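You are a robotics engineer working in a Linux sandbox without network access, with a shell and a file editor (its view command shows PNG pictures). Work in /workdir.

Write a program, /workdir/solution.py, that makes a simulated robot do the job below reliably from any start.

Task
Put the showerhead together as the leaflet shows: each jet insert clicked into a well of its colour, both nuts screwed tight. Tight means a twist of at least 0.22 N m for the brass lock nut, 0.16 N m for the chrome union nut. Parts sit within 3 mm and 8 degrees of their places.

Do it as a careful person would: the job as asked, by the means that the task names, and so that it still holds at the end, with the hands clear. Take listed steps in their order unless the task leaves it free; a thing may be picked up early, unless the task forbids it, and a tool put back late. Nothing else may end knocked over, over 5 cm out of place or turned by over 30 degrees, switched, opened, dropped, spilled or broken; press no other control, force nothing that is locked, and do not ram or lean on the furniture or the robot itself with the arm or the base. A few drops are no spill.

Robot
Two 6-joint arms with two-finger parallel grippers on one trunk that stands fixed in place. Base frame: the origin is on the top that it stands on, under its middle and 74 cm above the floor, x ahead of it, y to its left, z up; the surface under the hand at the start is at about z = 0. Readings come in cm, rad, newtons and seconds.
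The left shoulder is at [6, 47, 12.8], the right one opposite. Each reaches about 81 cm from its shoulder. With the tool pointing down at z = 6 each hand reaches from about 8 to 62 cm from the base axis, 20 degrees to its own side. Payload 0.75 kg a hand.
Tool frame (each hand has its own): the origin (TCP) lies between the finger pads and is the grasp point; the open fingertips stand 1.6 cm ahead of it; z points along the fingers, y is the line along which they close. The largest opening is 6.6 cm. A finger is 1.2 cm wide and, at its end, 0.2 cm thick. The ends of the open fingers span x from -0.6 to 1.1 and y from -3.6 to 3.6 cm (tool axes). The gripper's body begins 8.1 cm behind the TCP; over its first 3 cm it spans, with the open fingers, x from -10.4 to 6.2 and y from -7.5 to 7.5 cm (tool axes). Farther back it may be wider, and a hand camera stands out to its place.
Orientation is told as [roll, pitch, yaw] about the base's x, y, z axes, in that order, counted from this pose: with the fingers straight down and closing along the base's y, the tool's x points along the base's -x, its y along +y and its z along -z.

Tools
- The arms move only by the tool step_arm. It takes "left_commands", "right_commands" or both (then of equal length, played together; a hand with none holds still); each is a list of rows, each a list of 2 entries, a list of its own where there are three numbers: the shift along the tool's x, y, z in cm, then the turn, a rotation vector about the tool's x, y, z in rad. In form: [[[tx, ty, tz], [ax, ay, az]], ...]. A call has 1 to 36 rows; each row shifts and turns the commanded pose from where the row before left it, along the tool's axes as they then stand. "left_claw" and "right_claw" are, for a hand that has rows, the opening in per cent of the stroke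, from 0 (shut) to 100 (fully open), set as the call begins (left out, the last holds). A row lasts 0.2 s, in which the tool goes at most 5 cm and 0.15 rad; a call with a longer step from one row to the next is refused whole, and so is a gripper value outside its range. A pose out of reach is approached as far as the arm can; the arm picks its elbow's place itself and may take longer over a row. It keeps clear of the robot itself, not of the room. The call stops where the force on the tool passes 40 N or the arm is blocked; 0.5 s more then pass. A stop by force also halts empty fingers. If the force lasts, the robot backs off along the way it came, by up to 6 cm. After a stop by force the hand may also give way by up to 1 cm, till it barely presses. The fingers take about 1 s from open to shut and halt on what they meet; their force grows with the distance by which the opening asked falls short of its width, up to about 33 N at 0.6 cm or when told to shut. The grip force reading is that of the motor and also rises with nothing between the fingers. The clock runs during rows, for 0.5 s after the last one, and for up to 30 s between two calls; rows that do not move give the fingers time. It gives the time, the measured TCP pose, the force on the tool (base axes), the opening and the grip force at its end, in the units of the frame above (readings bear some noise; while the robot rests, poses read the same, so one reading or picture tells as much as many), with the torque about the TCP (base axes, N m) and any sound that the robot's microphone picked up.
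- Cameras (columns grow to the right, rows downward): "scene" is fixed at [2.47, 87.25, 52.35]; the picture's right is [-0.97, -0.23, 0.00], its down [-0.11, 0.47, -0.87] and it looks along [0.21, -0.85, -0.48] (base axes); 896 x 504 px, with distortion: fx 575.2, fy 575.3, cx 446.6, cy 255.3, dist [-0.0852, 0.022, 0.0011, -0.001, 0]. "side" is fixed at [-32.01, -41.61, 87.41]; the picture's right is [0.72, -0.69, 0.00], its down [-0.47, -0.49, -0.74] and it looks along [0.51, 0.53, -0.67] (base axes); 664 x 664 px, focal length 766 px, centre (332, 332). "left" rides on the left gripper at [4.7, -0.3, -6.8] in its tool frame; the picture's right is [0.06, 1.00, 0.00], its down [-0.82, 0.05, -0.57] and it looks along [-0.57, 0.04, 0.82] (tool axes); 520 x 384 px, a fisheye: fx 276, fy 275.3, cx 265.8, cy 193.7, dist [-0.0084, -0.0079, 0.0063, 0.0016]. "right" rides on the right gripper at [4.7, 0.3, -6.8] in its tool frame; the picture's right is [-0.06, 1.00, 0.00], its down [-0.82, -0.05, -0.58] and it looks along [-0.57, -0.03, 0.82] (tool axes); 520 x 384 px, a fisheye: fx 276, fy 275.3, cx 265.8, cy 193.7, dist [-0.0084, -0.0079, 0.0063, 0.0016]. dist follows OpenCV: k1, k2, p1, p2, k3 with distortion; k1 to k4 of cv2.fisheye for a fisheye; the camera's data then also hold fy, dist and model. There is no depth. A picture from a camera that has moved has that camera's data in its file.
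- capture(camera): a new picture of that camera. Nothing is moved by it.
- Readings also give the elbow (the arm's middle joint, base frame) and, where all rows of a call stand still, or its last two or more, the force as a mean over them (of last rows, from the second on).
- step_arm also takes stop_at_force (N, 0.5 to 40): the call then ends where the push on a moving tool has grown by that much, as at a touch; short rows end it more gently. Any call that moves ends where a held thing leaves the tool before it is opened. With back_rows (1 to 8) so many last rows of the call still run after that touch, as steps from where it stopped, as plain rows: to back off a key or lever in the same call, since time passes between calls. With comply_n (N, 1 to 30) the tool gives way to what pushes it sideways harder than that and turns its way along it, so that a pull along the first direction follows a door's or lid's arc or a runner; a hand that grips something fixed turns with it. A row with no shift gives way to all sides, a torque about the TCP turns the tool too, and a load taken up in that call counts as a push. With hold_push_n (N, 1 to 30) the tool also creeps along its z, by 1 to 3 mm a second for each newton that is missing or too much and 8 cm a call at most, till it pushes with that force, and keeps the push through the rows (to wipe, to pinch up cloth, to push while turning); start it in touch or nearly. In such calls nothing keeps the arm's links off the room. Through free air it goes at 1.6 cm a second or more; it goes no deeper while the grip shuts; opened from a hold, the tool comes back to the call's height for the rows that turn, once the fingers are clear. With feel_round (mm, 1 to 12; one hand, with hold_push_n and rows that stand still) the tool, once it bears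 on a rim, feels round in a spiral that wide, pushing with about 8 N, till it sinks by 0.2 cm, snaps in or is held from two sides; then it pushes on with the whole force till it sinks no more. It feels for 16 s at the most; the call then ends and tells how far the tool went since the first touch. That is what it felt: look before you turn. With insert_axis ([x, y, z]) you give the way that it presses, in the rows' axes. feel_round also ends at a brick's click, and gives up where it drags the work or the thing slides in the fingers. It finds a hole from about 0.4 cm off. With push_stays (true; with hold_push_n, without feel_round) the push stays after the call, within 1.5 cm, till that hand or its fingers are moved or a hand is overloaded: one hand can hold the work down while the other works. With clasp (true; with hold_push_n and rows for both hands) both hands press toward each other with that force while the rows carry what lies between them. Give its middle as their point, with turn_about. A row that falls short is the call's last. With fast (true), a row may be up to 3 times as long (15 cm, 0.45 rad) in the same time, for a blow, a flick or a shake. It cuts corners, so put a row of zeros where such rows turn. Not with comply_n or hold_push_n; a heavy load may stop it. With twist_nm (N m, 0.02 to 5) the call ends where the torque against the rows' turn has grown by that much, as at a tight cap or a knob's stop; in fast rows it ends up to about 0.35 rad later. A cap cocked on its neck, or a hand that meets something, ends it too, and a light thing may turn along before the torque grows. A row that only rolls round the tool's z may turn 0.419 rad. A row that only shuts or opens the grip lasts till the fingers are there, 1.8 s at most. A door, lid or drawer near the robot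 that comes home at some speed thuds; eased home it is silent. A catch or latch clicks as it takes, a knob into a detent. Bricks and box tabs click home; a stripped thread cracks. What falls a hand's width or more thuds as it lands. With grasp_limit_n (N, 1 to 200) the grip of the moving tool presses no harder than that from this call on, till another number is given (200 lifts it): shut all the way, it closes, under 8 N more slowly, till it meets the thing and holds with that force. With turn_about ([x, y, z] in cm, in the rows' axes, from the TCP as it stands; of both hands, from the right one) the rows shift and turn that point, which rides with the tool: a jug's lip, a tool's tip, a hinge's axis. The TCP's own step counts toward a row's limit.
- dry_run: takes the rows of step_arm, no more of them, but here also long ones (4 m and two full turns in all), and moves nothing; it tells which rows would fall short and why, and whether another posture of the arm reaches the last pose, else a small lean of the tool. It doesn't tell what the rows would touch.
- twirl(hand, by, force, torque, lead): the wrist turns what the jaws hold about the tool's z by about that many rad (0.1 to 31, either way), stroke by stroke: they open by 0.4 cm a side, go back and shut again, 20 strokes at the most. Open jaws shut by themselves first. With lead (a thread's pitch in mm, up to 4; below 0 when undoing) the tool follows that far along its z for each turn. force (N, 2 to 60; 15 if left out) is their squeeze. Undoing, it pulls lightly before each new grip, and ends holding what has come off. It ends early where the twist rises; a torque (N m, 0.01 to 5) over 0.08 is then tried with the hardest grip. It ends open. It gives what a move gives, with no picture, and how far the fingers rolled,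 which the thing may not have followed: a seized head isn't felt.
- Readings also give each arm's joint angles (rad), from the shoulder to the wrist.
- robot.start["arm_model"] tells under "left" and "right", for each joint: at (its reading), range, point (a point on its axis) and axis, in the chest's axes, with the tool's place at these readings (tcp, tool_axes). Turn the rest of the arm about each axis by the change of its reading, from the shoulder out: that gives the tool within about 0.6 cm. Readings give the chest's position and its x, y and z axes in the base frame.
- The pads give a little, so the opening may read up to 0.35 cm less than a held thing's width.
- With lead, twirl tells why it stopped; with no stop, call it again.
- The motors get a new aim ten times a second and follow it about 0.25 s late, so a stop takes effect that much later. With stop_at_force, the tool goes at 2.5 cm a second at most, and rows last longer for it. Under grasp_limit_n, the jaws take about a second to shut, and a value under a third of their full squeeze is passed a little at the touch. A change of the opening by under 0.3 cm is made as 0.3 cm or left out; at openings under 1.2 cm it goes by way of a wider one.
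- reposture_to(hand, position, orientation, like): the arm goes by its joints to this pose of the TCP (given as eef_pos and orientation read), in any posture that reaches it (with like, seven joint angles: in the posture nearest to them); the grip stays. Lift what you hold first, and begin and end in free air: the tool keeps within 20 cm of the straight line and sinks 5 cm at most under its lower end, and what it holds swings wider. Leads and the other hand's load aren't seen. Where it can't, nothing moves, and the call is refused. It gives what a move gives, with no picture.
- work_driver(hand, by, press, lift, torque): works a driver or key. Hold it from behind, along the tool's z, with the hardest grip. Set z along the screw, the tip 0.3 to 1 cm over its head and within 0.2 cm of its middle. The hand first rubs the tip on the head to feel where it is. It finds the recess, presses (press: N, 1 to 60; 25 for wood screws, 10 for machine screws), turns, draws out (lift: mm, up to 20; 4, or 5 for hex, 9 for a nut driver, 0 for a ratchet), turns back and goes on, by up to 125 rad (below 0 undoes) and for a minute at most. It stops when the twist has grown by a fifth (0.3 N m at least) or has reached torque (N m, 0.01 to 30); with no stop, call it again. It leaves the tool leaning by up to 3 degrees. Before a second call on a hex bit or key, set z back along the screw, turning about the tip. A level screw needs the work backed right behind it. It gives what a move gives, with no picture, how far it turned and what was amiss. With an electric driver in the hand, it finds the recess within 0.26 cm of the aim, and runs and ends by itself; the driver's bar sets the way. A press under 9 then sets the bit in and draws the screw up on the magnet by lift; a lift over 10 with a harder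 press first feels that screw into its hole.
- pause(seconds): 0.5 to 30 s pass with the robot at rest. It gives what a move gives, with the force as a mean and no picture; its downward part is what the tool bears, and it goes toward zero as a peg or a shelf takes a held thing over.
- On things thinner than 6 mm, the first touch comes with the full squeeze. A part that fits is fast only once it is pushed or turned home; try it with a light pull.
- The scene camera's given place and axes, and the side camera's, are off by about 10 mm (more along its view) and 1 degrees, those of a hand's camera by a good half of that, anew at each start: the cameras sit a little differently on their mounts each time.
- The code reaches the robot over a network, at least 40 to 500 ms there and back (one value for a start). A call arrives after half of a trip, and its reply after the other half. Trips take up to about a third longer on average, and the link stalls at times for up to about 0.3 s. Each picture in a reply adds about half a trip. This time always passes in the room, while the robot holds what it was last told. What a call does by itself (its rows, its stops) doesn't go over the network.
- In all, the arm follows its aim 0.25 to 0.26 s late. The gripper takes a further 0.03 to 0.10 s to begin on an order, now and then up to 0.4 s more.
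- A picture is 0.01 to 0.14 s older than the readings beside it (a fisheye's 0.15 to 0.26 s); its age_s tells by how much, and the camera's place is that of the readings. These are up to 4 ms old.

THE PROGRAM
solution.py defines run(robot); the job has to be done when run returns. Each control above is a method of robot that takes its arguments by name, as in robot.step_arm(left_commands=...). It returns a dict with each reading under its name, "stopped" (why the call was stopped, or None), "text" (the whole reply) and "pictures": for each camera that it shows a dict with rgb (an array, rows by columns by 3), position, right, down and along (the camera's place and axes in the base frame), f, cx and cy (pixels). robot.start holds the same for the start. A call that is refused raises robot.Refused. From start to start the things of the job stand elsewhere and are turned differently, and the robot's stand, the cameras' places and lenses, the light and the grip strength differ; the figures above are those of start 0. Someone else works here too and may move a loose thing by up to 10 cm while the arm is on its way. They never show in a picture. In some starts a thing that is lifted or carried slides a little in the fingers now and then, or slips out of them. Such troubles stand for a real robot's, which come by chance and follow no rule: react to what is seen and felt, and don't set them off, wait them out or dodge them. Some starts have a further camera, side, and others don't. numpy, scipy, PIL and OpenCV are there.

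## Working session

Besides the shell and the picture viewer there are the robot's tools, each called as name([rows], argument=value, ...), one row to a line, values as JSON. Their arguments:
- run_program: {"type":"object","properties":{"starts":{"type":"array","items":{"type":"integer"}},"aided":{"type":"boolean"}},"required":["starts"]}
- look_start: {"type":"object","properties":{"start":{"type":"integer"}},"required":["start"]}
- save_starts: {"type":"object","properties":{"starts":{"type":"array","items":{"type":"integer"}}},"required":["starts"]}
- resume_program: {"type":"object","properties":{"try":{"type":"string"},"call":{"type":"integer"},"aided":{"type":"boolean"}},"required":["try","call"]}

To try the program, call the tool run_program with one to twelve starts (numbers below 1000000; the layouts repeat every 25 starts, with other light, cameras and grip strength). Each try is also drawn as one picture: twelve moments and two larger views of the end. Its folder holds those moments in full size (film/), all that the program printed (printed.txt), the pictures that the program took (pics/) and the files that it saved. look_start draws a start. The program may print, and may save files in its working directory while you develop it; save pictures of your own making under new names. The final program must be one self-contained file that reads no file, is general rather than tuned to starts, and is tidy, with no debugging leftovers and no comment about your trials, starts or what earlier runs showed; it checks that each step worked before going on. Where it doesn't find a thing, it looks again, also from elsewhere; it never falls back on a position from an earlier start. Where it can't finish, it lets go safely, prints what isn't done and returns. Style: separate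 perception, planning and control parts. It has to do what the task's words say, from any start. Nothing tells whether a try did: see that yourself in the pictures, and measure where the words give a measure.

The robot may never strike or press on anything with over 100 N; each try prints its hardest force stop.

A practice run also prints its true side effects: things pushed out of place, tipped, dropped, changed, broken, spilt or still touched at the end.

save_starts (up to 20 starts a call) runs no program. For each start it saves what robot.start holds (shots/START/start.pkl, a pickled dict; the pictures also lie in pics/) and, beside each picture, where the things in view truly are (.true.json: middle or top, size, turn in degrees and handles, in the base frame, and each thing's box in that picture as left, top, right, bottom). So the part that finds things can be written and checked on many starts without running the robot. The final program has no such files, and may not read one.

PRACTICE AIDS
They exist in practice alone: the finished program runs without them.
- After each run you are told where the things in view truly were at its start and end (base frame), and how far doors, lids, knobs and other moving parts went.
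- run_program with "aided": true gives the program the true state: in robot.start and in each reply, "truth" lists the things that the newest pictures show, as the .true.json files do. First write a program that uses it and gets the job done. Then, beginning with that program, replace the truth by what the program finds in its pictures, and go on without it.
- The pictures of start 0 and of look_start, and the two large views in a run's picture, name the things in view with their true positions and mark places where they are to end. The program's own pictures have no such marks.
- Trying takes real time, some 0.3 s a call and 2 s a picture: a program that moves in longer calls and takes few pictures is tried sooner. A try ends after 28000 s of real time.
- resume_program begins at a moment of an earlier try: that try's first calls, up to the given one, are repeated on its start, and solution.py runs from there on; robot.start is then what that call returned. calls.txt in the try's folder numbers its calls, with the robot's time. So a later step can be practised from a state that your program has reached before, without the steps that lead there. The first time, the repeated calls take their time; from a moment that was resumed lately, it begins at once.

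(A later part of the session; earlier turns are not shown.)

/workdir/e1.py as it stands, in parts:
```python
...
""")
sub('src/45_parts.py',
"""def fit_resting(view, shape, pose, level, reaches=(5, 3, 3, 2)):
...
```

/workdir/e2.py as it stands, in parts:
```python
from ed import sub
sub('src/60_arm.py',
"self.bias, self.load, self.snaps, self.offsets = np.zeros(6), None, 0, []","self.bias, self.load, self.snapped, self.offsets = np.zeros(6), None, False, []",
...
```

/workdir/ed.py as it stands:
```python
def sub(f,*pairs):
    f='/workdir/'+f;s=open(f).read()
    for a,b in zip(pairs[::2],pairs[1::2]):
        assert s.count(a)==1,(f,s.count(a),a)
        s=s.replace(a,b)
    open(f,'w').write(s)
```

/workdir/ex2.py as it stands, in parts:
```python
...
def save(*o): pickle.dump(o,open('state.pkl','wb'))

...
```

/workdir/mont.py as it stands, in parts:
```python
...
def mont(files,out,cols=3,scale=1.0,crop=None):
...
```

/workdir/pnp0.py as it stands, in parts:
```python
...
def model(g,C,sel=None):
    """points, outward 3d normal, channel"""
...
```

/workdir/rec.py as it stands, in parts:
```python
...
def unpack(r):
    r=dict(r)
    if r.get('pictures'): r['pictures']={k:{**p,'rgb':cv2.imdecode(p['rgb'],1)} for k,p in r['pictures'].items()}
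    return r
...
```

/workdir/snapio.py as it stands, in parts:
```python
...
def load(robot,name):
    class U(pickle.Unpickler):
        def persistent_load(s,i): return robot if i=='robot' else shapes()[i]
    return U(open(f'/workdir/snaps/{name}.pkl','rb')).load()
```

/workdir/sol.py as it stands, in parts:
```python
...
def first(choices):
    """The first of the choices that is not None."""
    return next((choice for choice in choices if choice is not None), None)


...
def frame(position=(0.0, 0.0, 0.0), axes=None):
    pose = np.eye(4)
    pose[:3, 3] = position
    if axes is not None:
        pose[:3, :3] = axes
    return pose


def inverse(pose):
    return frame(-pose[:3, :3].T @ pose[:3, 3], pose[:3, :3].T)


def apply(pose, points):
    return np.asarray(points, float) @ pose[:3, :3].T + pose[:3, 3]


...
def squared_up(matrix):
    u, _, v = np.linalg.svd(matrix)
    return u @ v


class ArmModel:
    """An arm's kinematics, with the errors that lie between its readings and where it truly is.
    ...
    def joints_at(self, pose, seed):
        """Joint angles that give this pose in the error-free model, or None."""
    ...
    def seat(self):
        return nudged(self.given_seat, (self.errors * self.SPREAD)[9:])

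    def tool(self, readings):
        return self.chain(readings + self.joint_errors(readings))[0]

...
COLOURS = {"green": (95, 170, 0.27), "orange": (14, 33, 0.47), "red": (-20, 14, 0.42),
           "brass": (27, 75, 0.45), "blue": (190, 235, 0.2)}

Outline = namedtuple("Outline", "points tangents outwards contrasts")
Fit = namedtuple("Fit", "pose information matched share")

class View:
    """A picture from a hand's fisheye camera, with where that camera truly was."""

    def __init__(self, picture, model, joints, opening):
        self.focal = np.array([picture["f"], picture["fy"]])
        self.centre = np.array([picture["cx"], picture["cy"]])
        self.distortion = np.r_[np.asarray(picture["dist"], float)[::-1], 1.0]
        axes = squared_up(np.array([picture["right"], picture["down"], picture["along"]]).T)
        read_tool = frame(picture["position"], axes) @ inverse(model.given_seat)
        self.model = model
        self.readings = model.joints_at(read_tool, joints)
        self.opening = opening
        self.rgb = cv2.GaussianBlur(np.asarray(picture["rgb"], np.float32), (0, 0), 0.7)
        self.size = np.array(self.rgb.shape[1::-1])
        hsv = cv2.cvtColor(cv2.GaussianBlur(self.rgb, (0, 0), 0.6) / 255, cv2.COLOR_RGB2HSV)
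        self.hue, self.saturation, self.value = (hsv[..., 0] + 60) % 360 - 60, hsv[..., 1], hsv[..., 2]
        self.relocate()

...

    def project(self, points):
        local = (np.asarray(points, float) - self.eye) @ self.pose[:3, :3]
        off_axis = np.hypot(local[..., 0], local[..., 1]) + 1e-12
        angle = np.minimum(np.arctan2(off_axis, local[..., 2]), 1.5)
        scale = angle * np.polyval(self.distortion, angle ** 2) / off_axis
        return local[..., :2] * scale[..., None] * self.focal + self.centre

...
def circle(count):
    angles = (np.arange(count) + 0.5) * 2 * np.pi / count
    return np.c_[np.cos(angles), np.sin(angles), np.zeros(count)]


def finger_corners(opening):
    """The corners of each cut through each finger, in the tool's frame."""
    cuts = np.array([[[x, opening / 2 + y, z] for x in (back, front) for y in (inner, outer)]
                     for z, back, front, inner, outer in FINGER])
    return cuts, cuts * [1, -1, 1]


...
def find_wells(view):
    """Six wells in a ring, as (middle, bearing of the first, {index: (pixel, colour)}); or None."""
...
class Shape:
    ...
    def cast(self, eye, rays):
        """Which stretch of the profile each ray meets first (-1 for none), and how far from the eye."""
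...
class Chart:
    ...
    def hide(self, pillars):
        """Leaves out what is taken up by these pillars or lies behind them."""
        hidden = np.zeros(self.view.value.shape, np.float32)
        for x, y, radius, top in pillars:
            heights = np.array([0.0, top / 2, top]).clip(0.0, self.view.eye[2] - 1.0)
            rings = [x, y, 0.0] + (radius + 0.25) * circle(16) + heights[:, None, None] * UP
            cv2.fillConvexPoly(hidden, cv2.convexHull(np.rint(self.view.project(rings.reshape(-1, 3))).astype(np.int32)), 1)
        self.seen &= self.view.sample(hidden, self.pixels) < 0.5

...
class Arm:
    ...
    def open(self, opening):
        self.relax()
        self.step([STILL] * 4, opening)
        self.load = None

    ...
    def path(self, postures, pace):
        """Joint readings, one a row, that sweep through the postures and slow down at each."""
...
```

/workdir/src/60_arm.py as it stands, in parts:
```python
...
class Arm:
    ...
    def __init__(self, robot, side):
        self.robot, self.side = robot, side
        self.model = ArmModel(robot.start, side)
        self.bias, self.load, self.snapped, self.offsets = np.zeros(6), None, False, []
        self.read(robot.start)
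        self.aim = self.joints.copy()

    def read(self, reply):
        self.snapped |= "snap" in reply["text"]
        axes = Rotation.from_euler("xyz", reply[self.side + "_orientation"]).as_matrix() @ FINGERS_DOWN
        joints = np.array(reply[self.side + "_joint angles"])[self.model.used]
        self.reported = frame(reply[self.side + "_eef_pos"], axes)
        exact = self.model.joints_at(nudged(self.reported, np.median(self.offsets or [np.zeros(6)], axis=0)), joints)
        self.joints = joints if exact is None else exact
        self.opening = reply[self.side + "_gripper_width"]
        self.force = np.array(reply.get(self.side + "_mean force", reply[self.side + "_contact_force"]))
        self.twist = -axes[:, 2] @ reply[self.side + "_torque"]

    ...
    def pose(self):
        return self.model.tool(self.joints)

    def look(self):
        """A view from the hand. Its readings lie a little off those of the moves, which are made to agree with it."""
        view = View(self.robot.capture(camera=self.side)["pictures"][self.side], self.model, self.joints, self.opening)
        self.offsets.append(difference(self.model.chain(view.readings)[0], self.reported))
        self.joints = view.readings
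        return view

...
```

View /workdir/v/a.png

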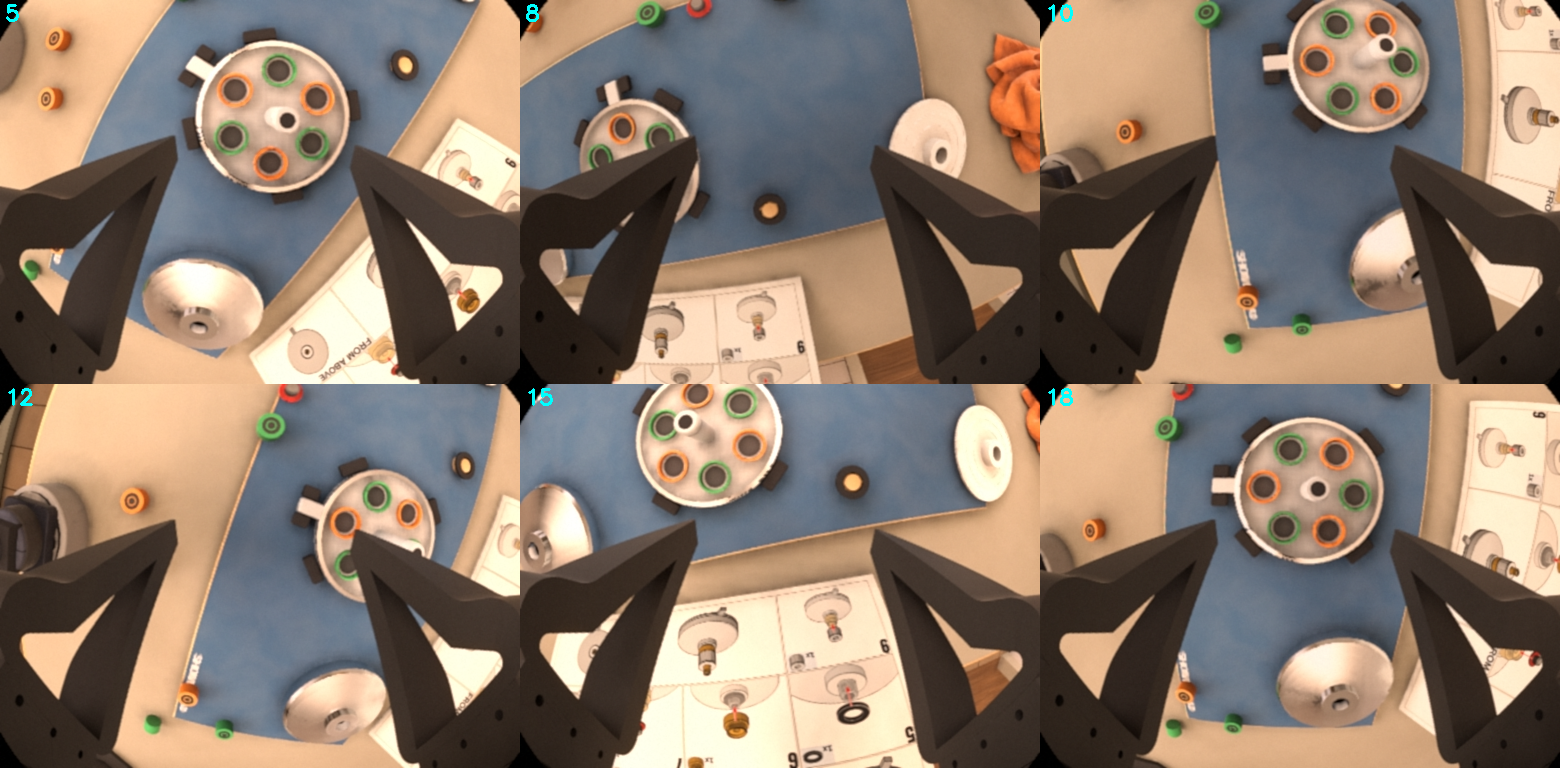

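```bash
cd /workdir && cat > t_cast.py <<'EOF'
import sys,glob,rec,numpy as np,cv2
from sol import *
np.set_printoptions(precision=2,suppress=True,linewidth=200)
L=rec.load('runs/028_start118');st=rec.unpack(L[0][2]);m=ArmModel(st,'left')
for n in (5,18):
    r=rec.unpack(L[n][2]);j=np.array(L[n-1][2]['left_joint angles'])[m.used]
    v=View(r['pictures']['left'],m,j,6.59)
    ring=find_wells(v);print(n,None if ring is None else (ring[0],ring[1],{k:(w[0].round(),w[1]) for k,w in ring[2].items()}))
    if n==5:
        for name,(x,y) in dict(orange=(234,76),green=(279,57),plate=(258,110),table=(60,140),board=(330,20),leaflet=(300,365),finger=(110,190),rim=(200,100)).items():
            print(name,v.rgb[y,x],v.hue[y,x].round(),v.saturation[y,x].round(2),v.value[y,x].round(2))
EOF
python3 t_cast.py; cat snapio.py snap.py | head -60; ls runs | wc -l; du -sh runs; df -h /workdir | tail -1
```

```text
5 None
orange [216.13 130.49  78.04] 23.0 0.63 0.85
green [118.63 121.22  84.04] 66.0 0.31 0.48
plate [237.14 198.08 171.62] 24.0 0.28 0.93
table [254.96 203.91 155.81] 29.0 0.39 1.0
board [119.42 131.64 146.2 ] 213.0 0.18 0.57
leaflet [250.25 208.59 175.47] 27.0 0.3 0.98
finger [57.67 45.2  36.15] 25.0 0.37 0.23
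rim [254.92 254.28 243.9 ] 53.0 0.05 1.0
18 None
"""dev: pickles the program's state, with shapes by name and the robot left out."""
import pickle,sol
def shapes(): return {s.name:s for s in sol.PARTS_LIST}
def save(obj,robot,f):
    class P(pickle.Pickler):
        def persistent_id(s,o): return 'robot' if o is robot else o.name if isinstance(o,sol.Shape) else None
    with open(f,'wb') as h: P(h).dump(obj)
def load(robot,name):
    class U(pickle.Unpickler):
        def persistent_load(s,i): return robot if i=='robot' else shapes()[i]
    return U(open(f'/workdir/snaps/{name}.pkl','rb')).load()
"""dev: snap.py DIR N.. replays a run with its own code and pickles the Assembly as it is when call N+1 is asked for."""
import sys,os;d=sys.argv[1];NS=[int(n) for n in sys.argv[2:]]
sys.path.insert(0,'/workdir/runs/'+d)
import io,contextlib,tracer,sol,rec,snapio
A=[];init=sol.Assembly.__init__
def i(s,*a): init(s,*a);A.append(s)
sol.Assembly.__init__=i
get=rec.Replay.__getattr__
def g(s,name):
    f=get(s,name)
    def call(**kw):
        if s.n in NS: snapio.save(A[0],s,f'/workdir/snaps/{d}_{s.n}.pkl')
        return f(**kw)
    return call
rec.Replay.__getattr__=g
with contextlib.redirect_stdout(io.StringIO()) as o: tracer.replay(d,max(NS))
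print(o.getvalue()[-300:])
83
5.0G	runs
/dev/vda        252G   12G   70G  14% /
```

```bash
cd /workdir && cat > t_cast2.py <<'EOF'
import sys,glob,rec,pickle,numpy as np,cv2,os
from sol import *
np.set_printoptions(precision=2,suppress=True,linewidth=200)
def head(d,n):
    out=[]
    with open(d+'/rec.pkl','rb') as f:
        for _ in range(n):
            try: out.append(pickle.load(f))
            except Exception: break
    return out
D={}
for d in sorted(glob.glob('runs/02[578]_*')+glob.glob('runs/01[78]_*')):
    if not os.path.exists(d+'/rec.pkl'): continue
    L=head(d,70);st=rec.unpack(L[0][2])
    for side in ('left','right'):
        m=ArmModel(st,side);vs=[]
        for n,(name,kw,r) in enumerate(L):
            if name=='capture' and kw['camera']==side and len(vs)<5:
                k=n
                while L[k][0]=='capture': k-=1
                vs.append((rec.unpack(r)['pictures'][side],np.array(L[k][2][side+'_joint angles'])[m.used],L[k][2][side+'_gripper_width']))
        if vs: D[d[5:],side]=({k:v for k,v in st.items() if k!='pictures'},vs)
pickle.dump(D,open('/tmp/first.pkl','wb'))
def fingers(v):
    mask=np.zeros(v.value.shape,np.uint8)
    for finger in finger_corners(v.opening):
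        for piece in zip(finger,finger[1:]):
            cv2.fillConvexPoly(mask,cv2.convexHull(np.rint(v.project(apply(v.tool,np.vstack(piece)))).astype(np.int32)),1)
    return cv2.erode(mask,np.ones((21,21)))>0
rows=[]
for (d,side),(st,vs) in D.items():
    m=ArmModel(st,side);F=[];B=[];W=[]
    for p,j,o in vs:
        v=View(p,m,j,o);f=np.median(v.rgb[fingers(v)],0);F.append([f[0]/f[1],f[2]/f[1],f[1]])
        blue=(v.hue>180)&(v.hue<250)&(v.saturation>.1)&(v.clear>0);b=np.median(v.rgb[blue],0);B.append([b[0]/b[1],b[2]/b[1],b[1]])
    rows.append((np.median(F,0)[0]/np.median(F,0)[1],d,side,np.median(F,0),np.ptp(F,axis=0),np.median(B,0)))
for r in sorted(rows,key=lambda r:r[0])[::2]+sorted(rows,key=lambda r:r[0])[-3:]: print(r[1],r[2][0],r[3],r[4],'blue',r[5],'blue/finger',r[5][:2]/r[3][:2])
EOF
timeout 500 python3 t_cast2.py
```

```text
027_start95 r [ 0.85  1.09 31.6 ] [0.01 0.04 7.05] blue [ 0.63  1.39 92.08] blue/finger [0.74 1.28]
028_start114 l [ 0.94  1.08 37.73] [0.02 0.04 8.63] blue [ 0.68  1.39 96.76] blue/finger [0.72 1.29]
027_start91 l [ 0.95  1.08 44.22] [ 0.02  0.06 14.42] blue [ 0.68  1.39 99.29] blue/finger [0.72 1.29]
028_start108 l [ 0.97  1.09 55.14] [ 0.02  0.04 14.73] blue [  0.7    1.4  106.07] blue/finger [0.72 1.29]
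025_start72 r [ 0.96  1.05 42.53] [0.02 0.03 5.72] blue [ 0.7   1.36 96.99] blue/finger [0.73 1.3 ]
027_start54 r [ 0.95  1.01 42.45] [ 0.02  0.04 11.21] blue [  0.69   1.32 116.84] blue/finger [0.73 1.3 ]
027_start84 l [ 0.98  1.04 38.3 ] [0.02 0.04 6.42] blue [ 0.71  1.37 93.54] blue/finger [0.73 1.32]
025_start54 r [ 0.95  1.01 44.62] [0.01 0.04 8.08] blue [  0.69   1.32 120.29] blue/finger [0.73 1.3 ]
027_start54 l [ 0.97  1.02 42.5 ] [ 0.02  0.05 16.16] blue [  0.7    1.32 114.56] blue/finger [0.72 1.29]
028_start108 r [ 0.98  1.02 38.82] [0.03 0.05 7.83] blue [ 0.7   1.36 92.57] blue/finger [0.72 1.33]
028_start114 r [ 1.02  1.06 38.65] [ 0.04  0.06 11.92] blue [ 0.73  1.38 91.19] blue/finger [0.72 1.3 ]
025_start64 r [ 0.97  1.01 36.23] [0.02 0.05 4.9 ] blue [ 0.7   1.32 90.06] blue/finger [0.72 1.31]
028_start117 r [ 0.97  0.99 37.74] [0.02 0.06 4.74] blue [  0.7    1.3  107.06] blue/finger [0.73 1.31]
018_start4 l [ 1.02  1.04 28.26] [ 0.02  0.05 10.72] blue [ 0.72  1.36 76.73] blue/finger [0.71 1.31]
027_start53 r [ 0.96  0.98 58.79] [ 0.02  0.04 19.11] blue [  0.69   1.29 136.86] blue/finger [0.72 1.32]
027_start75 r [ 1.    1.01 39.75] [0.01 0.04 8.8 ] blue [  0.73   1.32 101.51] blue/finger [0.73 1.31]
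025_start53 l [ 0.98  0.98 43.23] [ 0.02  0.04 15.35] blue [ 0.7   1.31 95.14] blue/finger [0.71 1.34]
025_start61 l [ 1.    0.99 40.39] [0.01 0.02 6.14] blue [  0.73   1.29 107.57] blue/finger [0.73 1.31]
027_start57 r [ 1.01  0.98 42.55] [0.01 0.03 4.48] blue [  0.73   1.29 112.84] blue/finger [0.72 1.31]
027_start75 l [ 1.01  0.99 35.04] [ 0.01  0.02 10.35] blue [ 0.73  1.31 98.58] blue/finger [0.72 1.33]
025_start61 r [ 1.01  0.98 36.34] [0.02 0.05 6.87] blue [  0.73   1.29 104.29] blue/finger [0.72 1.32]
028_start110 l [ 1.01  0.97 48.3 ] [ 0.03  0.06 11.49] blue [ 0.72  1.29 94.83] blue/finger [0.71 1.33]
027_start96 l [ 1.01  0.97 43.65] [0.01 0.02 8.57] blue [  0.73   1.28 112.17] blue/finger [0.73 1.31]
018_start13 r [ 1.02  0.98 39.34] [ 0.02  0.05 18.29] blue [ 0.73  1.31 98.53] blue/finger [0.71 1.34]
025_start57 l [ 1.02  0.97 38.43] [0.03 0.04 5.4 ] blue [  0.73   1.29 108.37] blue/finger [0.72 1.33]
028_start101 r [ 1.    0.95 44.29] [0.02 0.04 7.66] blue [  0.72   1.25 101.12] blue/finger [0.73 1.32]
018_start8 l [ 1.01  0.96 36.96] [0.02 0.03 7.32] blue [  0.73   1.28 105.73] blue/finger [0.72 1.33]
018_start12 r [ 1.    0.95 38.5 ] [0.01 0.04 7.83] blue [  0.73   1.26 108.17] blue/finger [0.73 1.32]
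025_start56 r [ 1.01  0.95 44.45] [ 0.02  0.05 14.87] blue [  0.73   1.27 103.43] blue/finger [0.72 1.34]
027_start96 r [ 1.05  0.98 42.09] [0.02 0.05 3.24] blue [  0.75   1.29 109.65] blue/finger [0.72 1.31]
027_start99 r [ 1.03  0.95 44.8 ] [0.01 0.02 5.24] blue [  0.75   1.26 122.38] blue/finger [0.73 1.32]
018_start11 l [ 1.06  0.98 46.78] [ 0.02  0.04 14.96] blue [  0.77   1.27 112.06] blue/finger [0.72 1.3 ]
025_start64 l [ 1.03  0.95 39.3 ] [ 0.02  0.04 15.81] blue [ 0.74  1.26 95.84] blue/finger [0.72 1.33]
018_start1 r [ 1.01  0.93 50.41] [0.02 0.03 8.67] blue [  0.73   1.23 138.44] blue/finger [0.72 1.32]
027_start63 r [ 1.04  0.95 47.83] [ 0.03  0.04 13.67] blue [  0.77   1.24 112.52] blue/finger [0.74 1.31]
025_start73 r [ 1.03  0.93 42.78] [ 0.03  0.04 10.07] blue [  0.74   1.24 100.53] blue/finger [0.72 1.33]
028_start120 r [ 1.05  0.94 60.43] [ 0.02  0.03 32.53] blue [  0.75   1.26 123.86] blue/finger [0.72 1.34]
028_start106 l [ 1.06  0.94 37.49] [0.03 0.03 5.7 ] blue [  0.76   1.26 108.47] blue/finger [0.71 1.34]
025_start63 l [ 1.1   0.97 37.52] [0.03 0.04 5.12] blue [ 0.79  1.29 92.61] blue/finger [0.72 1.33]
027_start63 l [ 1.1   0.97 37.95] [0.02 0.04 5.09] blue [ 0.79  1.29 92.45] blue/finger [0.72 1.34]
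018_start0 r [ 1.04  0.91 49.25] [0.02 0.02 7.99] blue [  0.75   1.22 123.08] blue/finger [0.73 1.34]
028_start101 l [ 1.06  0.9  44.17] [0.01 0.04 6.95] blue [  0.76   1.21 110.82] blue/finger [0.72 1.35]
025_start68 r [ 1.07  0.89 43.32] [ 0.04  0.05 11.21] blue [  0.77   1.19 108.04] blue/finger [0.73 1.33]
025_start56 l [ 1.08  0.89 47.73] [ 0.02  0.05 14.68] blue [  0.78   1.21 114.77] blue/finger [0.72 1.35]
018_start3 r [ 1.14  0.91 39.58] [0.02 0.04 5.81] blue [  0.8    1.23 113.07] blue/finger [0.71 1.35]
028_start118 l [ 1.28  0.82 42.44] [ 0.03  0.03 12.99] blue [  0.89   1.13 119.37] blue/finger [0.7  1.38]
018_start3 r [ 1.14  0.91 39.58] [0.02 0.04 5.81] blue [  0.8    1.23 113.07] blue/finger [0.71 1.35]
025_start68 l [ 1.08  0.86 49.76] [0.02 0.05 7.88] blue [  0.78   1.16 115.71] blue/finger [0.72 1.35]
028_start118 l [ 1.28  0.82 42.44] [ 0.03  0.03 12.99] blue [  0.89   1.13 119.37] blue/finger [0.7  1.38]
```

```bash
cd /workdir && cat > t_cast3.py <<'EOF'
import sys,glob,rec,pickle,numpy as np,cv2,os
from sol import *
np.set_printoptions(precision=2,suppress=True,linewidth=200)
def fingers(v):
    mask=np.zeros(v.value.shape,np.uint8)
    for finger in finger_corners(v.opening):
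        for piece in zip(finger,finger[1:]):
            cv2.fillConvexPoly(mask,cv2.convexHull(np.rint(v.project(apply(v.tool,np.vstack(piece)))).astype(np.int32)),1)
    return cv2.erode(mask,np.ones((21,21)))>0
for d in ('028_start101','028_start120','027_start95','028_start108'):
    L=rec.load('runs/'+d);st=rec.unpack(L[0][2]);m=ArmModel(st,'left');F=[]
    for n,(name,kw,r) in enumerate(L):
        if name=='capture' and kw['camera']=='left':
            k=n
            while L[k][0]=='capture': k-=1
            v=View(rec.unpack(r)['pictures']['left'],m,np.array(L[k][2]['left_joint angles'])[m.used],L[k][2]['left_gripper_width'])
            f=np.median(v.rgb[fingers(v)],0);F.append([f[0]/f[1],f[2]/f[1],f[1],v.rgb.mean()])
    F=np.array(F);print(d,len(F),'first',F[0],'pct',np.percentile(F,[0,10,50,90,100],axis=0).T)
EOF
timeout 500 python3 t_cast3.py
```

```text
028_start101 129 first [  1.06   0.91  46.49 118.37] pct [[  1.02   1.04   1.06   1.08   1.11]
 [  0.85   0.87   0.9    0.92   0.94]
 [ 30.96  36.02  41.21  47.14  54.78]
 [ 72.82  88.27 106.66 121.6  133.14]]
028_start120 116 first [  1.07   0.89  50.83 116.51] pct [[  1.04   1.06   1.07   1.08   1.1 ]
 [  0.84   0.86   0.89   0.91   0.93]
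 [ 32.31  38.42  46.67  59.17  70.23]
 [ 81.04  94.54 108.34 125.87 134.69]]
027_start95 105 first [  0.98   0.99  39.2  108.42] pct [[  0.97   0.97   0.99   1.     1.02]
 [  0.95   0.98   0.99   1.01   1.02]
 [ 25.38  28.49  32.54  37.84  43.82]
 [ 57.29  72.03  89.13 107.7  123.5 ]]
028_start108 102 first [  0.97   1.09  57.42 123.36] pct [[  0.95   0.96   0.97   0.99   1.02]
 [  1.     1.05   1.08   1.1    1.11]
 [ 36.07  39.84  54.01  61.41  64.6 ]
 [ 85.3   96.89 112.86 122.88 131.66]]
```

save_starts(starts=[200,201,202,203,204,205,206,207,208,209,210,211,212,213,214,215,216,217,218,219])

```text
shots/200: start.pkl, pics/000_scene.true.json, pics/000_right.true.json, pics/000_left.true.json, pics/000_side.true.json
shots/201: start.pkl, pics/000_scene.true.json, pics/000_right.true.json, pics/000_left.true.json, pics/000_side.true.json
shots/202: start.pkl, pics/000_scene.true.json, pics/000_right.true.json, pics/000_left.true.json, pics/000_side.true.json
shots/203: start.pkl, pics/000_scene.true.json, pics/000_right.true.json, pics/000_left.true.json, pics/000_side.true.json
shots/204: start.pkl, pics/000_scene.true.json, pics/000_right.true.json, pics/000_left.true.json, pics/000_side.true.json
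shots/205: start.pkl, pics/000_scene.true.json, pics/000_right.true.json, pics/000_left.true.json, pics/000_side.true.json
shots/206: start.pkl, pics/000_scene.true.json, pics/000_right.true.json, pics/000_left.true.json, pics/000_side.true.json
shots/207: start.pkl, pics/000_scene.true.json, pics/000_right.true.json, pics/000_left.true.json, pics/000_side.true.json
shots/208: start.pkl, pics/000_scene.true.json, pics/000_right.true.json, pics/000_left.true.json, pics/000_side.true.json
shots/209: start.pkl, pics/000_scene.true.json, pics/000_right.true.json, pics/000_left.true.json, pics/000_side.true.json
shots/210: start.pkl, pics/000_scene.true.json, pics/000_right.true.json, pics/000_left.true.json, pics/000_side.true.json
shots/211: start.pkl, pics/000_scene.true.json, pics/000_right.true.json, pics/000_left.true.json, pics/000_side.true.json
shots/212: start.pkl, pics/000_scene.true.json, pics/000_right.true.json, pics/000_left.true.json, pics/000_side.true.json
shots/213: start.pkl, pics/000_scene.true.json, pics/000_right.true.json, pics/000_left.true.json, pics/000_side.true.json
shots/214: start.pkl, pics/000_scene.true.json, pics/000_right.true.json, pics/000_left.true.json, pics/000_side.true.json
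shots/215: start.pkl, pics/000_scene.true.json, pics/000_right.true.json, pics/000_left.true.json, pics/000_side.true.json
shots/216: start.pkl, pics/000_scene.true.json, pics/000_right.true.json, pics/000_left.true.json, pics/000_side.true.json
shots/217: start.pkl, pics/000_scene.true.json, pics/000_right.true.json, pics/000_left.true.json, pics/000_side.true.json
shots/218: start.pkl, pics/000_scene.true.json, pics/000_right.true.json, pics/000_left.true.json, pics/000_side.true.json
shots/219: start.pkl, pics/000_scene.true.json, pics/000_right.true.json, pics/000_left.true.json, pics/000_side.true.json
```

save_starts(starts=[220,221,222,223,224,225,226,227,228,229,230,231,232,233,234,235,236,237,238,239])

```text
shots/220: start.pkl, pics/000_scene.true.json, pics/000_right.true.json, pics/000_left.true.json, pics/000_side.true.json
shots/221: start.pkl, pics/000_scene.true.json, pics/000_right.true.json, pics/000_left.true.json, pics/000_side.true.json
shots/222: start.pkl, pics/000_scene.true.json, pics/000_right.true.json, pics/000_left.true.json, pics/000_side.true.json
shots/223: start.pkl, pics/000_scene.true.json, pics/000_right.true.json, pics/000_left.true.json, pics/000_side.true.json
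shots/224: start.pkl, pics/000_scene.true.json, pics/000_right.true.json, pics/000_left.true.json, pics/000_side.true.json
shots/225: start.pkl, pics/000_scene.true.json, pics/000_right.true.json, pics/000_left.true.json, pics/000_side.true.json
shots/226: start.pkl, pics/000_scene.true.json, pics/000_right.true.json, pics/000_left.true.json, pics/000_side.true.json
shots/227: start.pkl, pics/000_scene.true.json, pics/000_right.true.json, pics/000_left.true.json, pics/000_side.true.json
shots/228: start.pkl, pics/000_scene.true.json, pics/000_right.true.json, pics/000_left.true.json, pics/000_side.true.json
shots/229: start.pkl, pics/000_scene.true.json, pics/000_right.true.json, pics/000_left.true.json, pics/000_side.true.json
shots/230: start.pkl, pics/000_scene.true.json, pics/000_right.true.json, pics/000_left.true.json, pics/000_side.true.json
shots/231: start.pkl, pics/000_scene.true.json, pics/000_right.true.json, pics/000_left.true.json, pics/000_side.true.json
shots/232: start.pkl, pics/000_scene.true.json, pics/000_right.true.json, pics/000_left.true.json, pics/000_side.true.json
shots/233: start.pkl, pics/000_scene.true.json, pics/000_right.true.json, pics/000_left.true.json, pics/000_side.true.json
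shots/234: start.pkl, pics/000_scene.true.json, pics/000_right.true.json, pics/000_left.true.json, pics/000_side.true.json
shots/235: start.pkl, pics/000_scene.true.json, pics/000_right.true.json, pics/000_left.true.json, pics/000_side.true.json
shots/236: start.pkl, pics/000_scene.true.json, pics/000_right.true.json, pics/000_left.true.json, pics/000_side.true.json
shots/237: start.pkl, pics/000_scene.true.json, pics/000_right.true.json, pics/000_left.true.json, pics/000_side.true.json
shots/238: start.pkl, pics/000_scene.true.json, pics/000_right.true.json, pics/000_left.true.json, pics/000_side.true.json
shots/239: start.pkl, pics/000_scene.true.json, pics/000_right.true.json, pics/000_left.true.json, pics/000_side.true.json
```

save_starts(starts=[240,241,242,243,244,245,246,247,248,249,250,251,252,253,254,255,256,257,258,259])

```text
shots/240: start.pkl, pics/000_scene.true.json, pics/000_right.true.json, pics/000_left.true.json, pics/000_side.true.json
shots/241: start.pkl, pics/000_scene.true.json, pics/000_right.true.json, pics/000_left.true.json, pics/000_side.true.json
shots/242: start.pkl, pics/000_scene.true.json, pics/000_right.true.json, pics/000_left.true.json, pics/000_side.true.json
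shots/243: start.pkl, pics/000_scene.true.json, pics/000_right.true.json, pics/000_left.true.json, pics/000_side.true.json
shots/244: start.pkl, pics/000_scene.true.json, pics/000_right.true.json, pics/000_left.true.json, pics/000_side.true.json
shots/245: start.pkl, pics/000_scene.true.json, pics/000_right.true.json, pics/000_left.true.json, pics/000_side.true.json
shots/246: start.pkl, pics/000_scene.true.json, pics/000_right.true.json, pics/000_left.true.json, pics/000_side.true.json
shots/247: start.pkl, pics/000_scene.true.json, pics/000_right.true.json, pics/000_left.true.json, pics/000_side.true.json
shots/248: start.pkl, pics/000_scene.true.json, pics/000_right.true.json, pics/000_left.true.json, pics/000_side.true.json
shots/249: start.pkl, pics/000_scene.true.json, pics/000_right.true.json, pics/000_left.true.json, pics/000_side.true.json
shots/250: start.pkl, pics/000_scene.true.json, pics/000_right.true.json, pics/000_left.true.json, pics/000_side.true.json
shots/251: start.pkl, pics/000_scene.true.json, pics/000_right.true.json, pics/000_left.true.json, pics/000_side.true.json
shots/252: start.pkl, pics/000_scene.true.json, pics/000_right.true.json, pics/000_left.true.json, pics/000_side.true.json
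shots/253: start.pkl, pics/000_scene.true.json, pics/000_right.true.json, pics/000_left.true.json, pics/000_side.true.json
shots/254: start.pkl, pics/000_scene.true.json, pics/000_right.true.json, pics/000_left.true.json, pics/000_side.true.json
shots/255: start.pkl, pics/000_scene.true.json, pics/000_right.true.json, pics/000_left.true.json, pics/000_side.true.json
shots/256: start.pkl, pics/000_scene.true.json, pics/000_right.true.json, pics/000_left.true.json, pics/000_side.true.json
shots/257: start.pkl, pics/000_scene.true.json, pics/000_right.true.json, pics/000_left.true.json, pics/000_side.true.json
shots/258: start.pkl, pics/000_scene.true.json, pics/000_right.true.json, pics/000_left.true.json, pics/000_side.true.json
shots/259: start.pkl, pics/000_scene.true.json, pics/000_right.true.json, pics/000_left.true.json, pics/000_side.true.json
```

save_starts(starts=[260,261,262,263,264,265,266,267,268,269,270,271,272,273,274,275,276,277,278,279])

```text
shots/260: start.pkl, pics/000_scene.true.json, pics/000_right.true.json, pics/000_left.true.json, pics/000_side.true.json
shots/261: start.pkl, pics/000_scene.true.json, pics/000_right.true.json, pics/000_left.true.json, pics/000_side.true.json
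shots/262: start.pkl, pics/000_scene.true.json, pics/000_right.true.json, pics/000_left.true.json, pics/000_side.true.json
shots/263: start.pkl, pics/000_scene.true.json, pics/000_right.true.json, pics/000_left.true.json, pics/000_side.true.json
shots/264: start.pkl, pics/000_scene.true.json, pics/000_right.true.json, pics/000_left.true.json, pics/000_side.true.json
shots/265: start.pkl, pics/000_scene.true.json, pics/000_right.true.json, pics/000_left.true.json, pics/000_side.true.json
shots/266: start.pkl, pics/000_scene.true.json, pics/000_right.true.json, pics/000_left.true.json, pics/000_side.true.json
shots/267: start.pkl, pics/000_scene.true.json, pics/000_right.true.json, pics/000_left.true.json, pics/000_side.true.json
shots/268: start.pkl, pics/000_scene.true.json, pics/000_right.true.json, pics/000_left.true.json, pics/000_side.true.json
shots/269: start.pkl, pics/000_scene.true.json, pics/000_right.true.json, pics/000_left.true.json, pics/000_side.true.json
shots/270: start.pkl, pics/000_scene.true.json, pics/000_right.true.json, pics/000_left.true.json, pics/000_side.true.json
shots/271: start.pkl, pics/000_scene.true.json, pics/000_right.true.json, pics/000_left.true.json, pics/000_side.true.json
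shots/272: start.pkl, pics/000_scene.true.json, pics/000_right.true.json, pics/000_left.true.json, pics/000_side.true.json
shots/273: start.pkl, pics/000_scene.true.json, pics/000_right.true.json, pics/000_left.true.json, pics/000_side.true.json
shots/274: start.pkl, pics/000_scene.true.json, pics/000_right.true.json, pics/000_left.true.json, pics/000_side.true.json
shots/275: start.pkl, pics/000_scene.true.json, pics/000_right.true.json, pics/000_left.true.json, pics/000_side.true.json
shots/276: start.pkl, pics/000_scene.true.json, pics/000_right.true.json, pics/000_left.true.json, pics/000_side.true.json
shots/277: start.pkl, pics/000_scene.true.json, pics/000_right.true.json, pics/000_left.true.json, pics/000_side.true.json
shots/278: start.pkl, pics/000_scene.true.json, pics/000_right.true.json, pics/000_left.true.json, pics/000_side.true.json
shots/279: start.pkl, pics/000_scene.true.json, pics/000_right.true.json, pics/000_left.true.json, pics/000_side.true.json
```

save_starts(starts=[280,281,282,283,284,285,286,287,288,289,290,291,292,293,294,295,296,297,298,299])

```text
shots/280: start.pkl, pics/000_scene.true.json, pics/000_right.true.json, pics/000_left.true.json, pics/000_side.true.json
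shots/281: start.pkl, pics/000_scene.true.json, pics/000_right.true.json, pics/000_left.true.json, pics/000_side.true.json
shots/282: start.pkl, pics/000_scene.true.json, pics/000_right.true.json, pics/000_left.true.json, pics/000_side.true.json
shots/283: start.pkl, pics/000_scene.true.json, pics/000_right.true.json, pics/000_left.true.json, pics/000_side.true.json
shots/284: start.pkl, pics/000_scene.true.json, pics/000_right.true.json, pics/000_left.true.json, pics/000_side.true.json
shots/285: start.pkl, pics/000_scene.true.json, pics/000_right.true.json, pics/000_left.true.json, pics/000_side.true.json
shots/286: start.pkl, pics/000_scene.true.json, pics/000_right.true.json, pics/000_left.true.json, pics/000_side.true.json
shots/287: start.pkl, pics/000_scene.true.json, pics/000_right.true.json, pics/000_left.true.json, pics/000_side.true.json
shots/288: start.pkl, pics/000_scene.true.json, pics/000_right.true.json, pics/000_left.true.json, pics/000_side.true.json
shots/289: start.pkl, pics/000_scene.true.json, pics/000_right.true.json, pics/000_left.true.json, pics/000_side.true.json
shots/290: start.pkl, pics/000_scene.true.json, pics/000_right.true.json, pics/000_left.true.json, pics/000_side.true.json
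shots/291: start.pkl, pics/000_scene.true.json, pics/000_right.true.json, pics/000_left.true.json, pics/000_side.true.json
shots/292: start.pkl, pics/000_scene.true.json, pics/000_right.true.json, pics/000_left.true.json, pics/000_side.true.json
shots/293: start.pkl, pics/000_scene.true.json, pics/000_right.true.json, pics/000_left.true.json, pics/000_side.true.json
shots/294: start.pkl, pics/000_scene.true.json, pics/000_right.true.json, pics/000_left.true.json, pics/000_side.true.json
shots/295: start.pkl, pics/000_scene.true.json, pics/000_right.true.json, pics/000_left.true.json, pics/000_side.true.json
shots/296: start.pkl, pics/000_scene.true.json, pics/000_right.true.json, pics/000_left.true.json, pics/000_side.true.json
shots/297: start.pkl, pics/000_scene.true.json, pics/000_right.true.json, pics/000_left.true.json, pics/000_side.true.json
shots/298: start.pkl, pics/000_scene.true.json, pics/000_right.true.json, pics/000_left.true.json, pics/000_side.true.json
shots/299: start.pkl, pics/000_scene.true.json, pics/000_right.true.json, pics/000_left.true.json, pics/000_side.true.json
```

```bash
cd /workdir && cat > e3.py <<'EOF'
from ed import sub
s=open('src/20_pictures.py').read()
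a=s.index('class View:');b=s.index('    def project(self')
s=s[:a]+'''def balanced(rgb, cast):
    """A picture without its colour cast. An overexposed channel counts as bright as the brightest."""
    even = rgb / cast
    return even + np.clip((rgb - 240) / 12, 0, 1) * (even.max(-1, keepdims=True) - even)


class View:
    """A picture from a hand's fisheye camera, with where that camera truly was.

    Unless it is known, the colour cast of light and camera is taken from the fingers, which are grey.
    """

    def __init__(self, picture, model, joints, opening, cast=None):
        rgb = np.asarray(picture["rgb"], np.float32)
        self.size = np.array(rgb.shape[1::-1])
        self.focal = np.array([picture["f"], picture["fy"]])
        self.centre = np.array([picture["cx"], picture["cy"]])
        self.distortion = np.r_[np.asarray(picture["dist"], float)[::-1], 1.0]
        axes = squared_up(np.array([picture["right"], picture["down"], picture["along"]]).T)
        self.model, self.opening = model, opening
        self.readings = model.joints_at(frame(picture["position"], axes) @ inverse(model.given_seat), joints)
        self.relocate()
        grey = np.median(cv2.blur(rgb, (3, 3))[cv2.erode(self.fingers, np.ones((21, 21))) > 0], axis=0) / FINGER_COLOUR
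        self.cast = grey / grey[1] if cast is None else cast
        self.rgb = cv2.GaussianBlur(balanced(rgb, self.cast).astype(np.float32), (0, 0), 0.7)
        hsv = cv2.cvtColor(cv2.GaussianBlur(self.rgb, (0, 0), 0.6) / 255, cv2.COLOR_RGB2HSV)
        self.hue, self.saturation, self.value = (hsv[..., 0] + 60) % 360 - 60, hsv[..., 1], hsv[..., 2]

    def relocate(self):
        """Takes up the arm's latest calibration, and marks the pixels that show neither fingers nor dark corners."""
        self.tool = self.model.tool(self.readings)
        self.pose = self.tool @ self.model.seat()
        self.eye = self.pose[:3, 3]
        self.fingers, lit = np.zeros((2, *self.size[::-1]), np.uint8)
        cv2.circle(lit, tuple(int(c) for c in self.centre), int(1.02 * self.focal[0]), 1, -1)
        for finger in finger_corners(self.opening):
            for piece in zip(finger, finger[1:]):
                fill_hull(self.fingers, self.project(apply(self.tool, np.vstack(piece))))
        self.clear = cv2.erode(lit * (1 - self.fingers), np.ones((7, 7)), borderValue=0)

'''+s[b:]
open('src/20_pictures.py','w').write(s)
sub('src/20_pictures.py',
'''def finger_corners(opening):''','''def fill_hull(image, pixels):
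    cv2.fillConvexPoly(image, cv2.convexHull(np.rint(pixels).astype(np.int32)), 1)


def finger_corners(opening):''',
'''           "brass": (27, 75, 0.45), "blue": (190, 235, 0.2)}
''','''           "brass": (27, 75, 0.45), "blue": (190, 235, 0.2)}
FINGER_COLOUR = np.array([1.01, 1.0, 0.97])
''')
sub('src/45_parts.py',
"cv2.fillConvexPoly(hidden, cv2.convexHull(np.rint(self.view.project(rings.reshape(-1, 3))).astype(np.int32)), 1)",
"fill_hull(hidden, self.view.project(rings.reshape(-1, 3)))")
sub('src/60_arm.py',
"""        view = View(self.robot.capture(camera=self.side)["pictures"][self.side], self.model, self.joints, self.opening)
""","""        picture = self.robot.capture(camera=self.side)["pictures"][self.side]
        view = View(picture, self.model, self.joints, self.opening, self.cast)
""",
"        self.joints = view.readings\n","        self.joints, self.cast = view.readings, view.cast\n",
"self.bias, self.load, self.snapped, self.offsets = np.zeros(6), None, False, []",
"self.bias, self.offsets, self.cast = np.zeros(6), [], None\n        self.load, self.snapped = None, False")
EOF
python3 e3.py && python3 build.py && python3 t_cast.py && cat > t_light.py <<'EOF'
import pickle,glob,numpy as np,cv2
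from sol import *
np.set_printoptions(precision=2,suppress=True,linewidth=200)
R=[]
for s in list(range(25))+list(range(200,300)):
    st=pickle.load(open(f'shots/{s}/start.pkl','rb'))
    for side in ('left','right'):
        m=ArmModel(st,side);p=st['pictures'][side];v=View(p,m,np.array(st[side+'_joint angles'])[m.used],st[side+'_gripper_width'])
        raw=np.asarray(p['rgb'],np.float32);f=cv2.erode(v.fingers,np.ones((21,21)))>0
        hp=raw[...,1]-cv2.GaussianBlur(raw[...,1],(0,0),2.0);noise=1.48*np.median(np.abs(hp[f]))
        g=cv2.GaussianBlur(raw[...,1],(0,0),.5);gr=np.hypot(cv2.Sobel(g,-1,1,0),cv2.Sobel(g,-1,0,1))/8
        rng=cv2.dilate(g,np.ones((9,9)))-cv2.erode(g,np.ones((9,9)));pk=(gr==cv2.dilate(gr,np.ones((3,3))))&(rng>60)&(gr>.6*cv2.dilate(gr,np.ones((9,9))))
        R.append((s,side=='right',v.cast[0],v.cast[2],np.median(raw[f][:,1]),np.median(raw[v.clear>0]),(raw.max(-1)>250).mean(),noise,np.median(rng[pk]/gr[pk])))
R=np.array(R,float);np.save('/tmp/light.npy',R)
for k,name in enumerate(['R','B','finger','median','clipped','noise','blur'],2):
    o=np.argsort(R[:,k]);sh=lambda i:f"{int(R[i,0])}{'lr'[int(R[i,1])]}:{R[i,k]:.2f}"
    print(name,np.percentile(R[:,k],[5,50,95]),'| low',' '.join(map(sh,o[:5])),'| high',' '.join(map(sh,o[-6:])))
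EOF
timeout 500 python3 t_light.py
```

```text
2283 lines
5 (array([32.77,  9.42]), -2.0468119991162124, {0: (array([230., 138.]), 'green'), 1: (array([269., 163.]), 'orange'), 2: (array([312., 143.]), 'green'), 3: (array([316.,  99.]), 'orange'), 4: (array([278.,  70.]), 'green'), 5: (array([235.,  89.]), 'orange')})
orange [171.65 130.49  92.09] 29.0 0.45 0.67
green [ 94.22 121.22  99.17] 132.0 0.23 0.48
plate [188.35 198.08 202.51] 199.0 0.07 0.79
table [203.97 203.91 183.86] 60.0 0.1 0.8
board [ 94.84 131.64 172.52] 212.0 0.45 0.68
leaflet [207.14 208.59 207.06] 120.0 0.01 0.82
finger [45.8  45.2  42.66] 48.0 0.07 0.18
rim [287.61 287.49 287.8 ] 254.0 0.0 1.12
18 (array([32.93,  9.53]), 0.05070605457640287, {0: (array([315., 110.]), 'green'), 1: (array([296.,  70.]), 'orange'), 2: (array([250.,  64.]), 'green'), 3: (array([223., 103.]), 'orange'), 4: (array([242., 144.]), 'green'), 5: (array([288., 148.]), 'orange')})Traceback (most recent call last):
  File "/workdir/t_light.py", line 8, in <module>
    m=ArmModel(st,side);p=st['pictures'][side];v=View(p,m,np.array(st[side+'_joint angles'])[m.used],st[side+'_gripper_width'])
                                                 ~~~~^^^^^^^^^^^^^^^^^^^^^^^^^^^^^^^^^^^^^^^^^^^^^^^^^^^^^^^^^^^^^^^^^^^^^^^^^^
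  File "/workdir/sol.py", line 294, in __init__
    self.relocate()
    ~~~~~~~~~~~~~^^
  File "/workdir/sol.py", line 303, in relocate
    self.tool = self.model.tool(self.readings)
                ~~~~~~~~~~~~~~~^^^^^^^^^^^^^^^
  File "/workdir/sol.py", line 223, in tool
    return self.chain(readings + self.joint_errors(readings))[0]
                                 ~~~~~~~~~~~~~~~~~^^^^^^^^^^
  File "/workdir/sol.py", line 211, in joint_errors
    tool, points, axes = self.chain(joints)
                         ~~~~~~~~~~^^^^^^^^
  File "/workdir/sol.py", line 188, in chain
    turn = turn @ rotation(axis * (joints[i] - self.home[i]))
                                   ~~~~~~^^^
TypeError: 'NoneType' object is not subscriptable
```

```bash
cd /workdir && python3 - <<'EOF'
from ed import sub
sub('src/20_pictures.py',
"""        self.readings = model.joints_at(frame(picture["position"], axes) @ inverse(model.given_seat), joints)
""","""        read_tool = frame(picture["position"], axes) @ inverse(model.given_seat)
        self.readings = first([model.joints_at(read_tool, joints), joints])
""")
sub('src/60_arm.py',
"""        self.joints = joints if exact is None else exact
""","""        self.joints = first([exact, joints])
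""")
EOF
python3 build.py && timeout 500 python3 t_light.py; python3 - <<'EOF'
import pickle,numpy as np,sys
sys.path.insert(0,'/workdir')
from sol import *
np.set_printoptions(precision=2,suppress=True,linewidth=200)
for s in list(range(25))+list(range(200,300)):
    st=pickle.load(open(f'/workdir/shots/{s}/start.pkl','rb'))
    for side in ('left','right'):
        m=ArmModel(st,side);p=st['pictures'][side];j=np.array(st[side+'_joint angles'])[m.used]
        axes = squared_up(np.array([p["right"], p["down"], p["along"]]).T)
        r=m.joints_at(frame(p["position"], axes) @ inverse(m.given_seat), j)
        if r is None or np.abs(r-j).max()>.03: print(s,side,j,r,st[side+'_eef_pos'],st[side+'_orientation'])
EOF
```

```text
2284 lines
R [0.95 1.03 1.1 ] | low 254r:0.92 243l:0.93 258l:0.94 261r:0.94 218r:0.94 | high 288r:1.14 3r:1.14 295l:1.15 17r:1.23 226r:1.25 249r:1.39
B [0.9  0.97 1.06] | low 249r:0.78 279r:0.86 225r:0.87 259l:0.87 17r:0.87 | high 254r:1.09 218r:1.09 243l:1.09 4r:1.10 236l:1.11 202r:1.13
finger [31. 40. 51.] | low 249r:23.00 12l:25.00 203r:25.00 17r:26.00 225l:28.00 | high 278r:54.00 229l:55.00 221r:56.00 20l:56.00 270r:56.00 253r:56.00
median [113.45 139.   168.  ] | low 283r:92.00 215l:96.00 259l:101.00 12l:106.00 223l:106.00 | high 254l:176.00 218r:179.00 273r:182.00 10r:183.00 291l:183.00 228r:184.00
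clipped [0.   0.01 0.12] | low 6r:0.00 7r:0.00 4l:0.00 9l:0.00 12l:0.00 | high 261l:0.14 221r:0.14 263r:0.15 14l:0.15 269l:0.16 228r:0.18
noise [1.15 1.81 3.15] | low 285r:1.06 220l:1.07 246r:1.08 249r:1.09 252l:1.09 | high 227l:3.28 243r:3.35 247l:3.44 239l:3.47 270l:3.49 234l:3.65
blur [2.48 2.74 3.27] | low 261l:2.42 21l:2.44 227r:2.45 1l:2.45 10r:2.46 | high 4l:3.38 251l:3.41 16r:3.46 261r:3.49 255r:3.49 259r:3.55
206 right [1.12 0.91 0.16 0.   2.11 1.12] None [28.97, 0.65, 20.88] [-0.035, 0.018, 0.002]
```

```bash
cd /workdir && python3 - <<'EOF'
import pickle,numpy as np,sys,mont
from sol import *
ims=[];ims2=[]
for s,side in ((249,'right'),(17,'right'),(226,'right'),(295,'left')):
    st=pickle.load(open(f'/workdir/shots/{s}/start.pkl','rb'))
    m=ArmModel(st,side);p=st['pictures'][side];v=View(p,m,np.array(st[side+'_joint angles'])[m.used],6.59)
    ims.append(np.ascontiguousarray(p['rgb'][:,:,::-1]));ims2.append(np.clip(v.rgb[:,:,::-1],0,255).astype(np.uint8))
mont.mont(ims+ims2,'v/a.png',4,.75)
EOF
```

```text
(no output)
```

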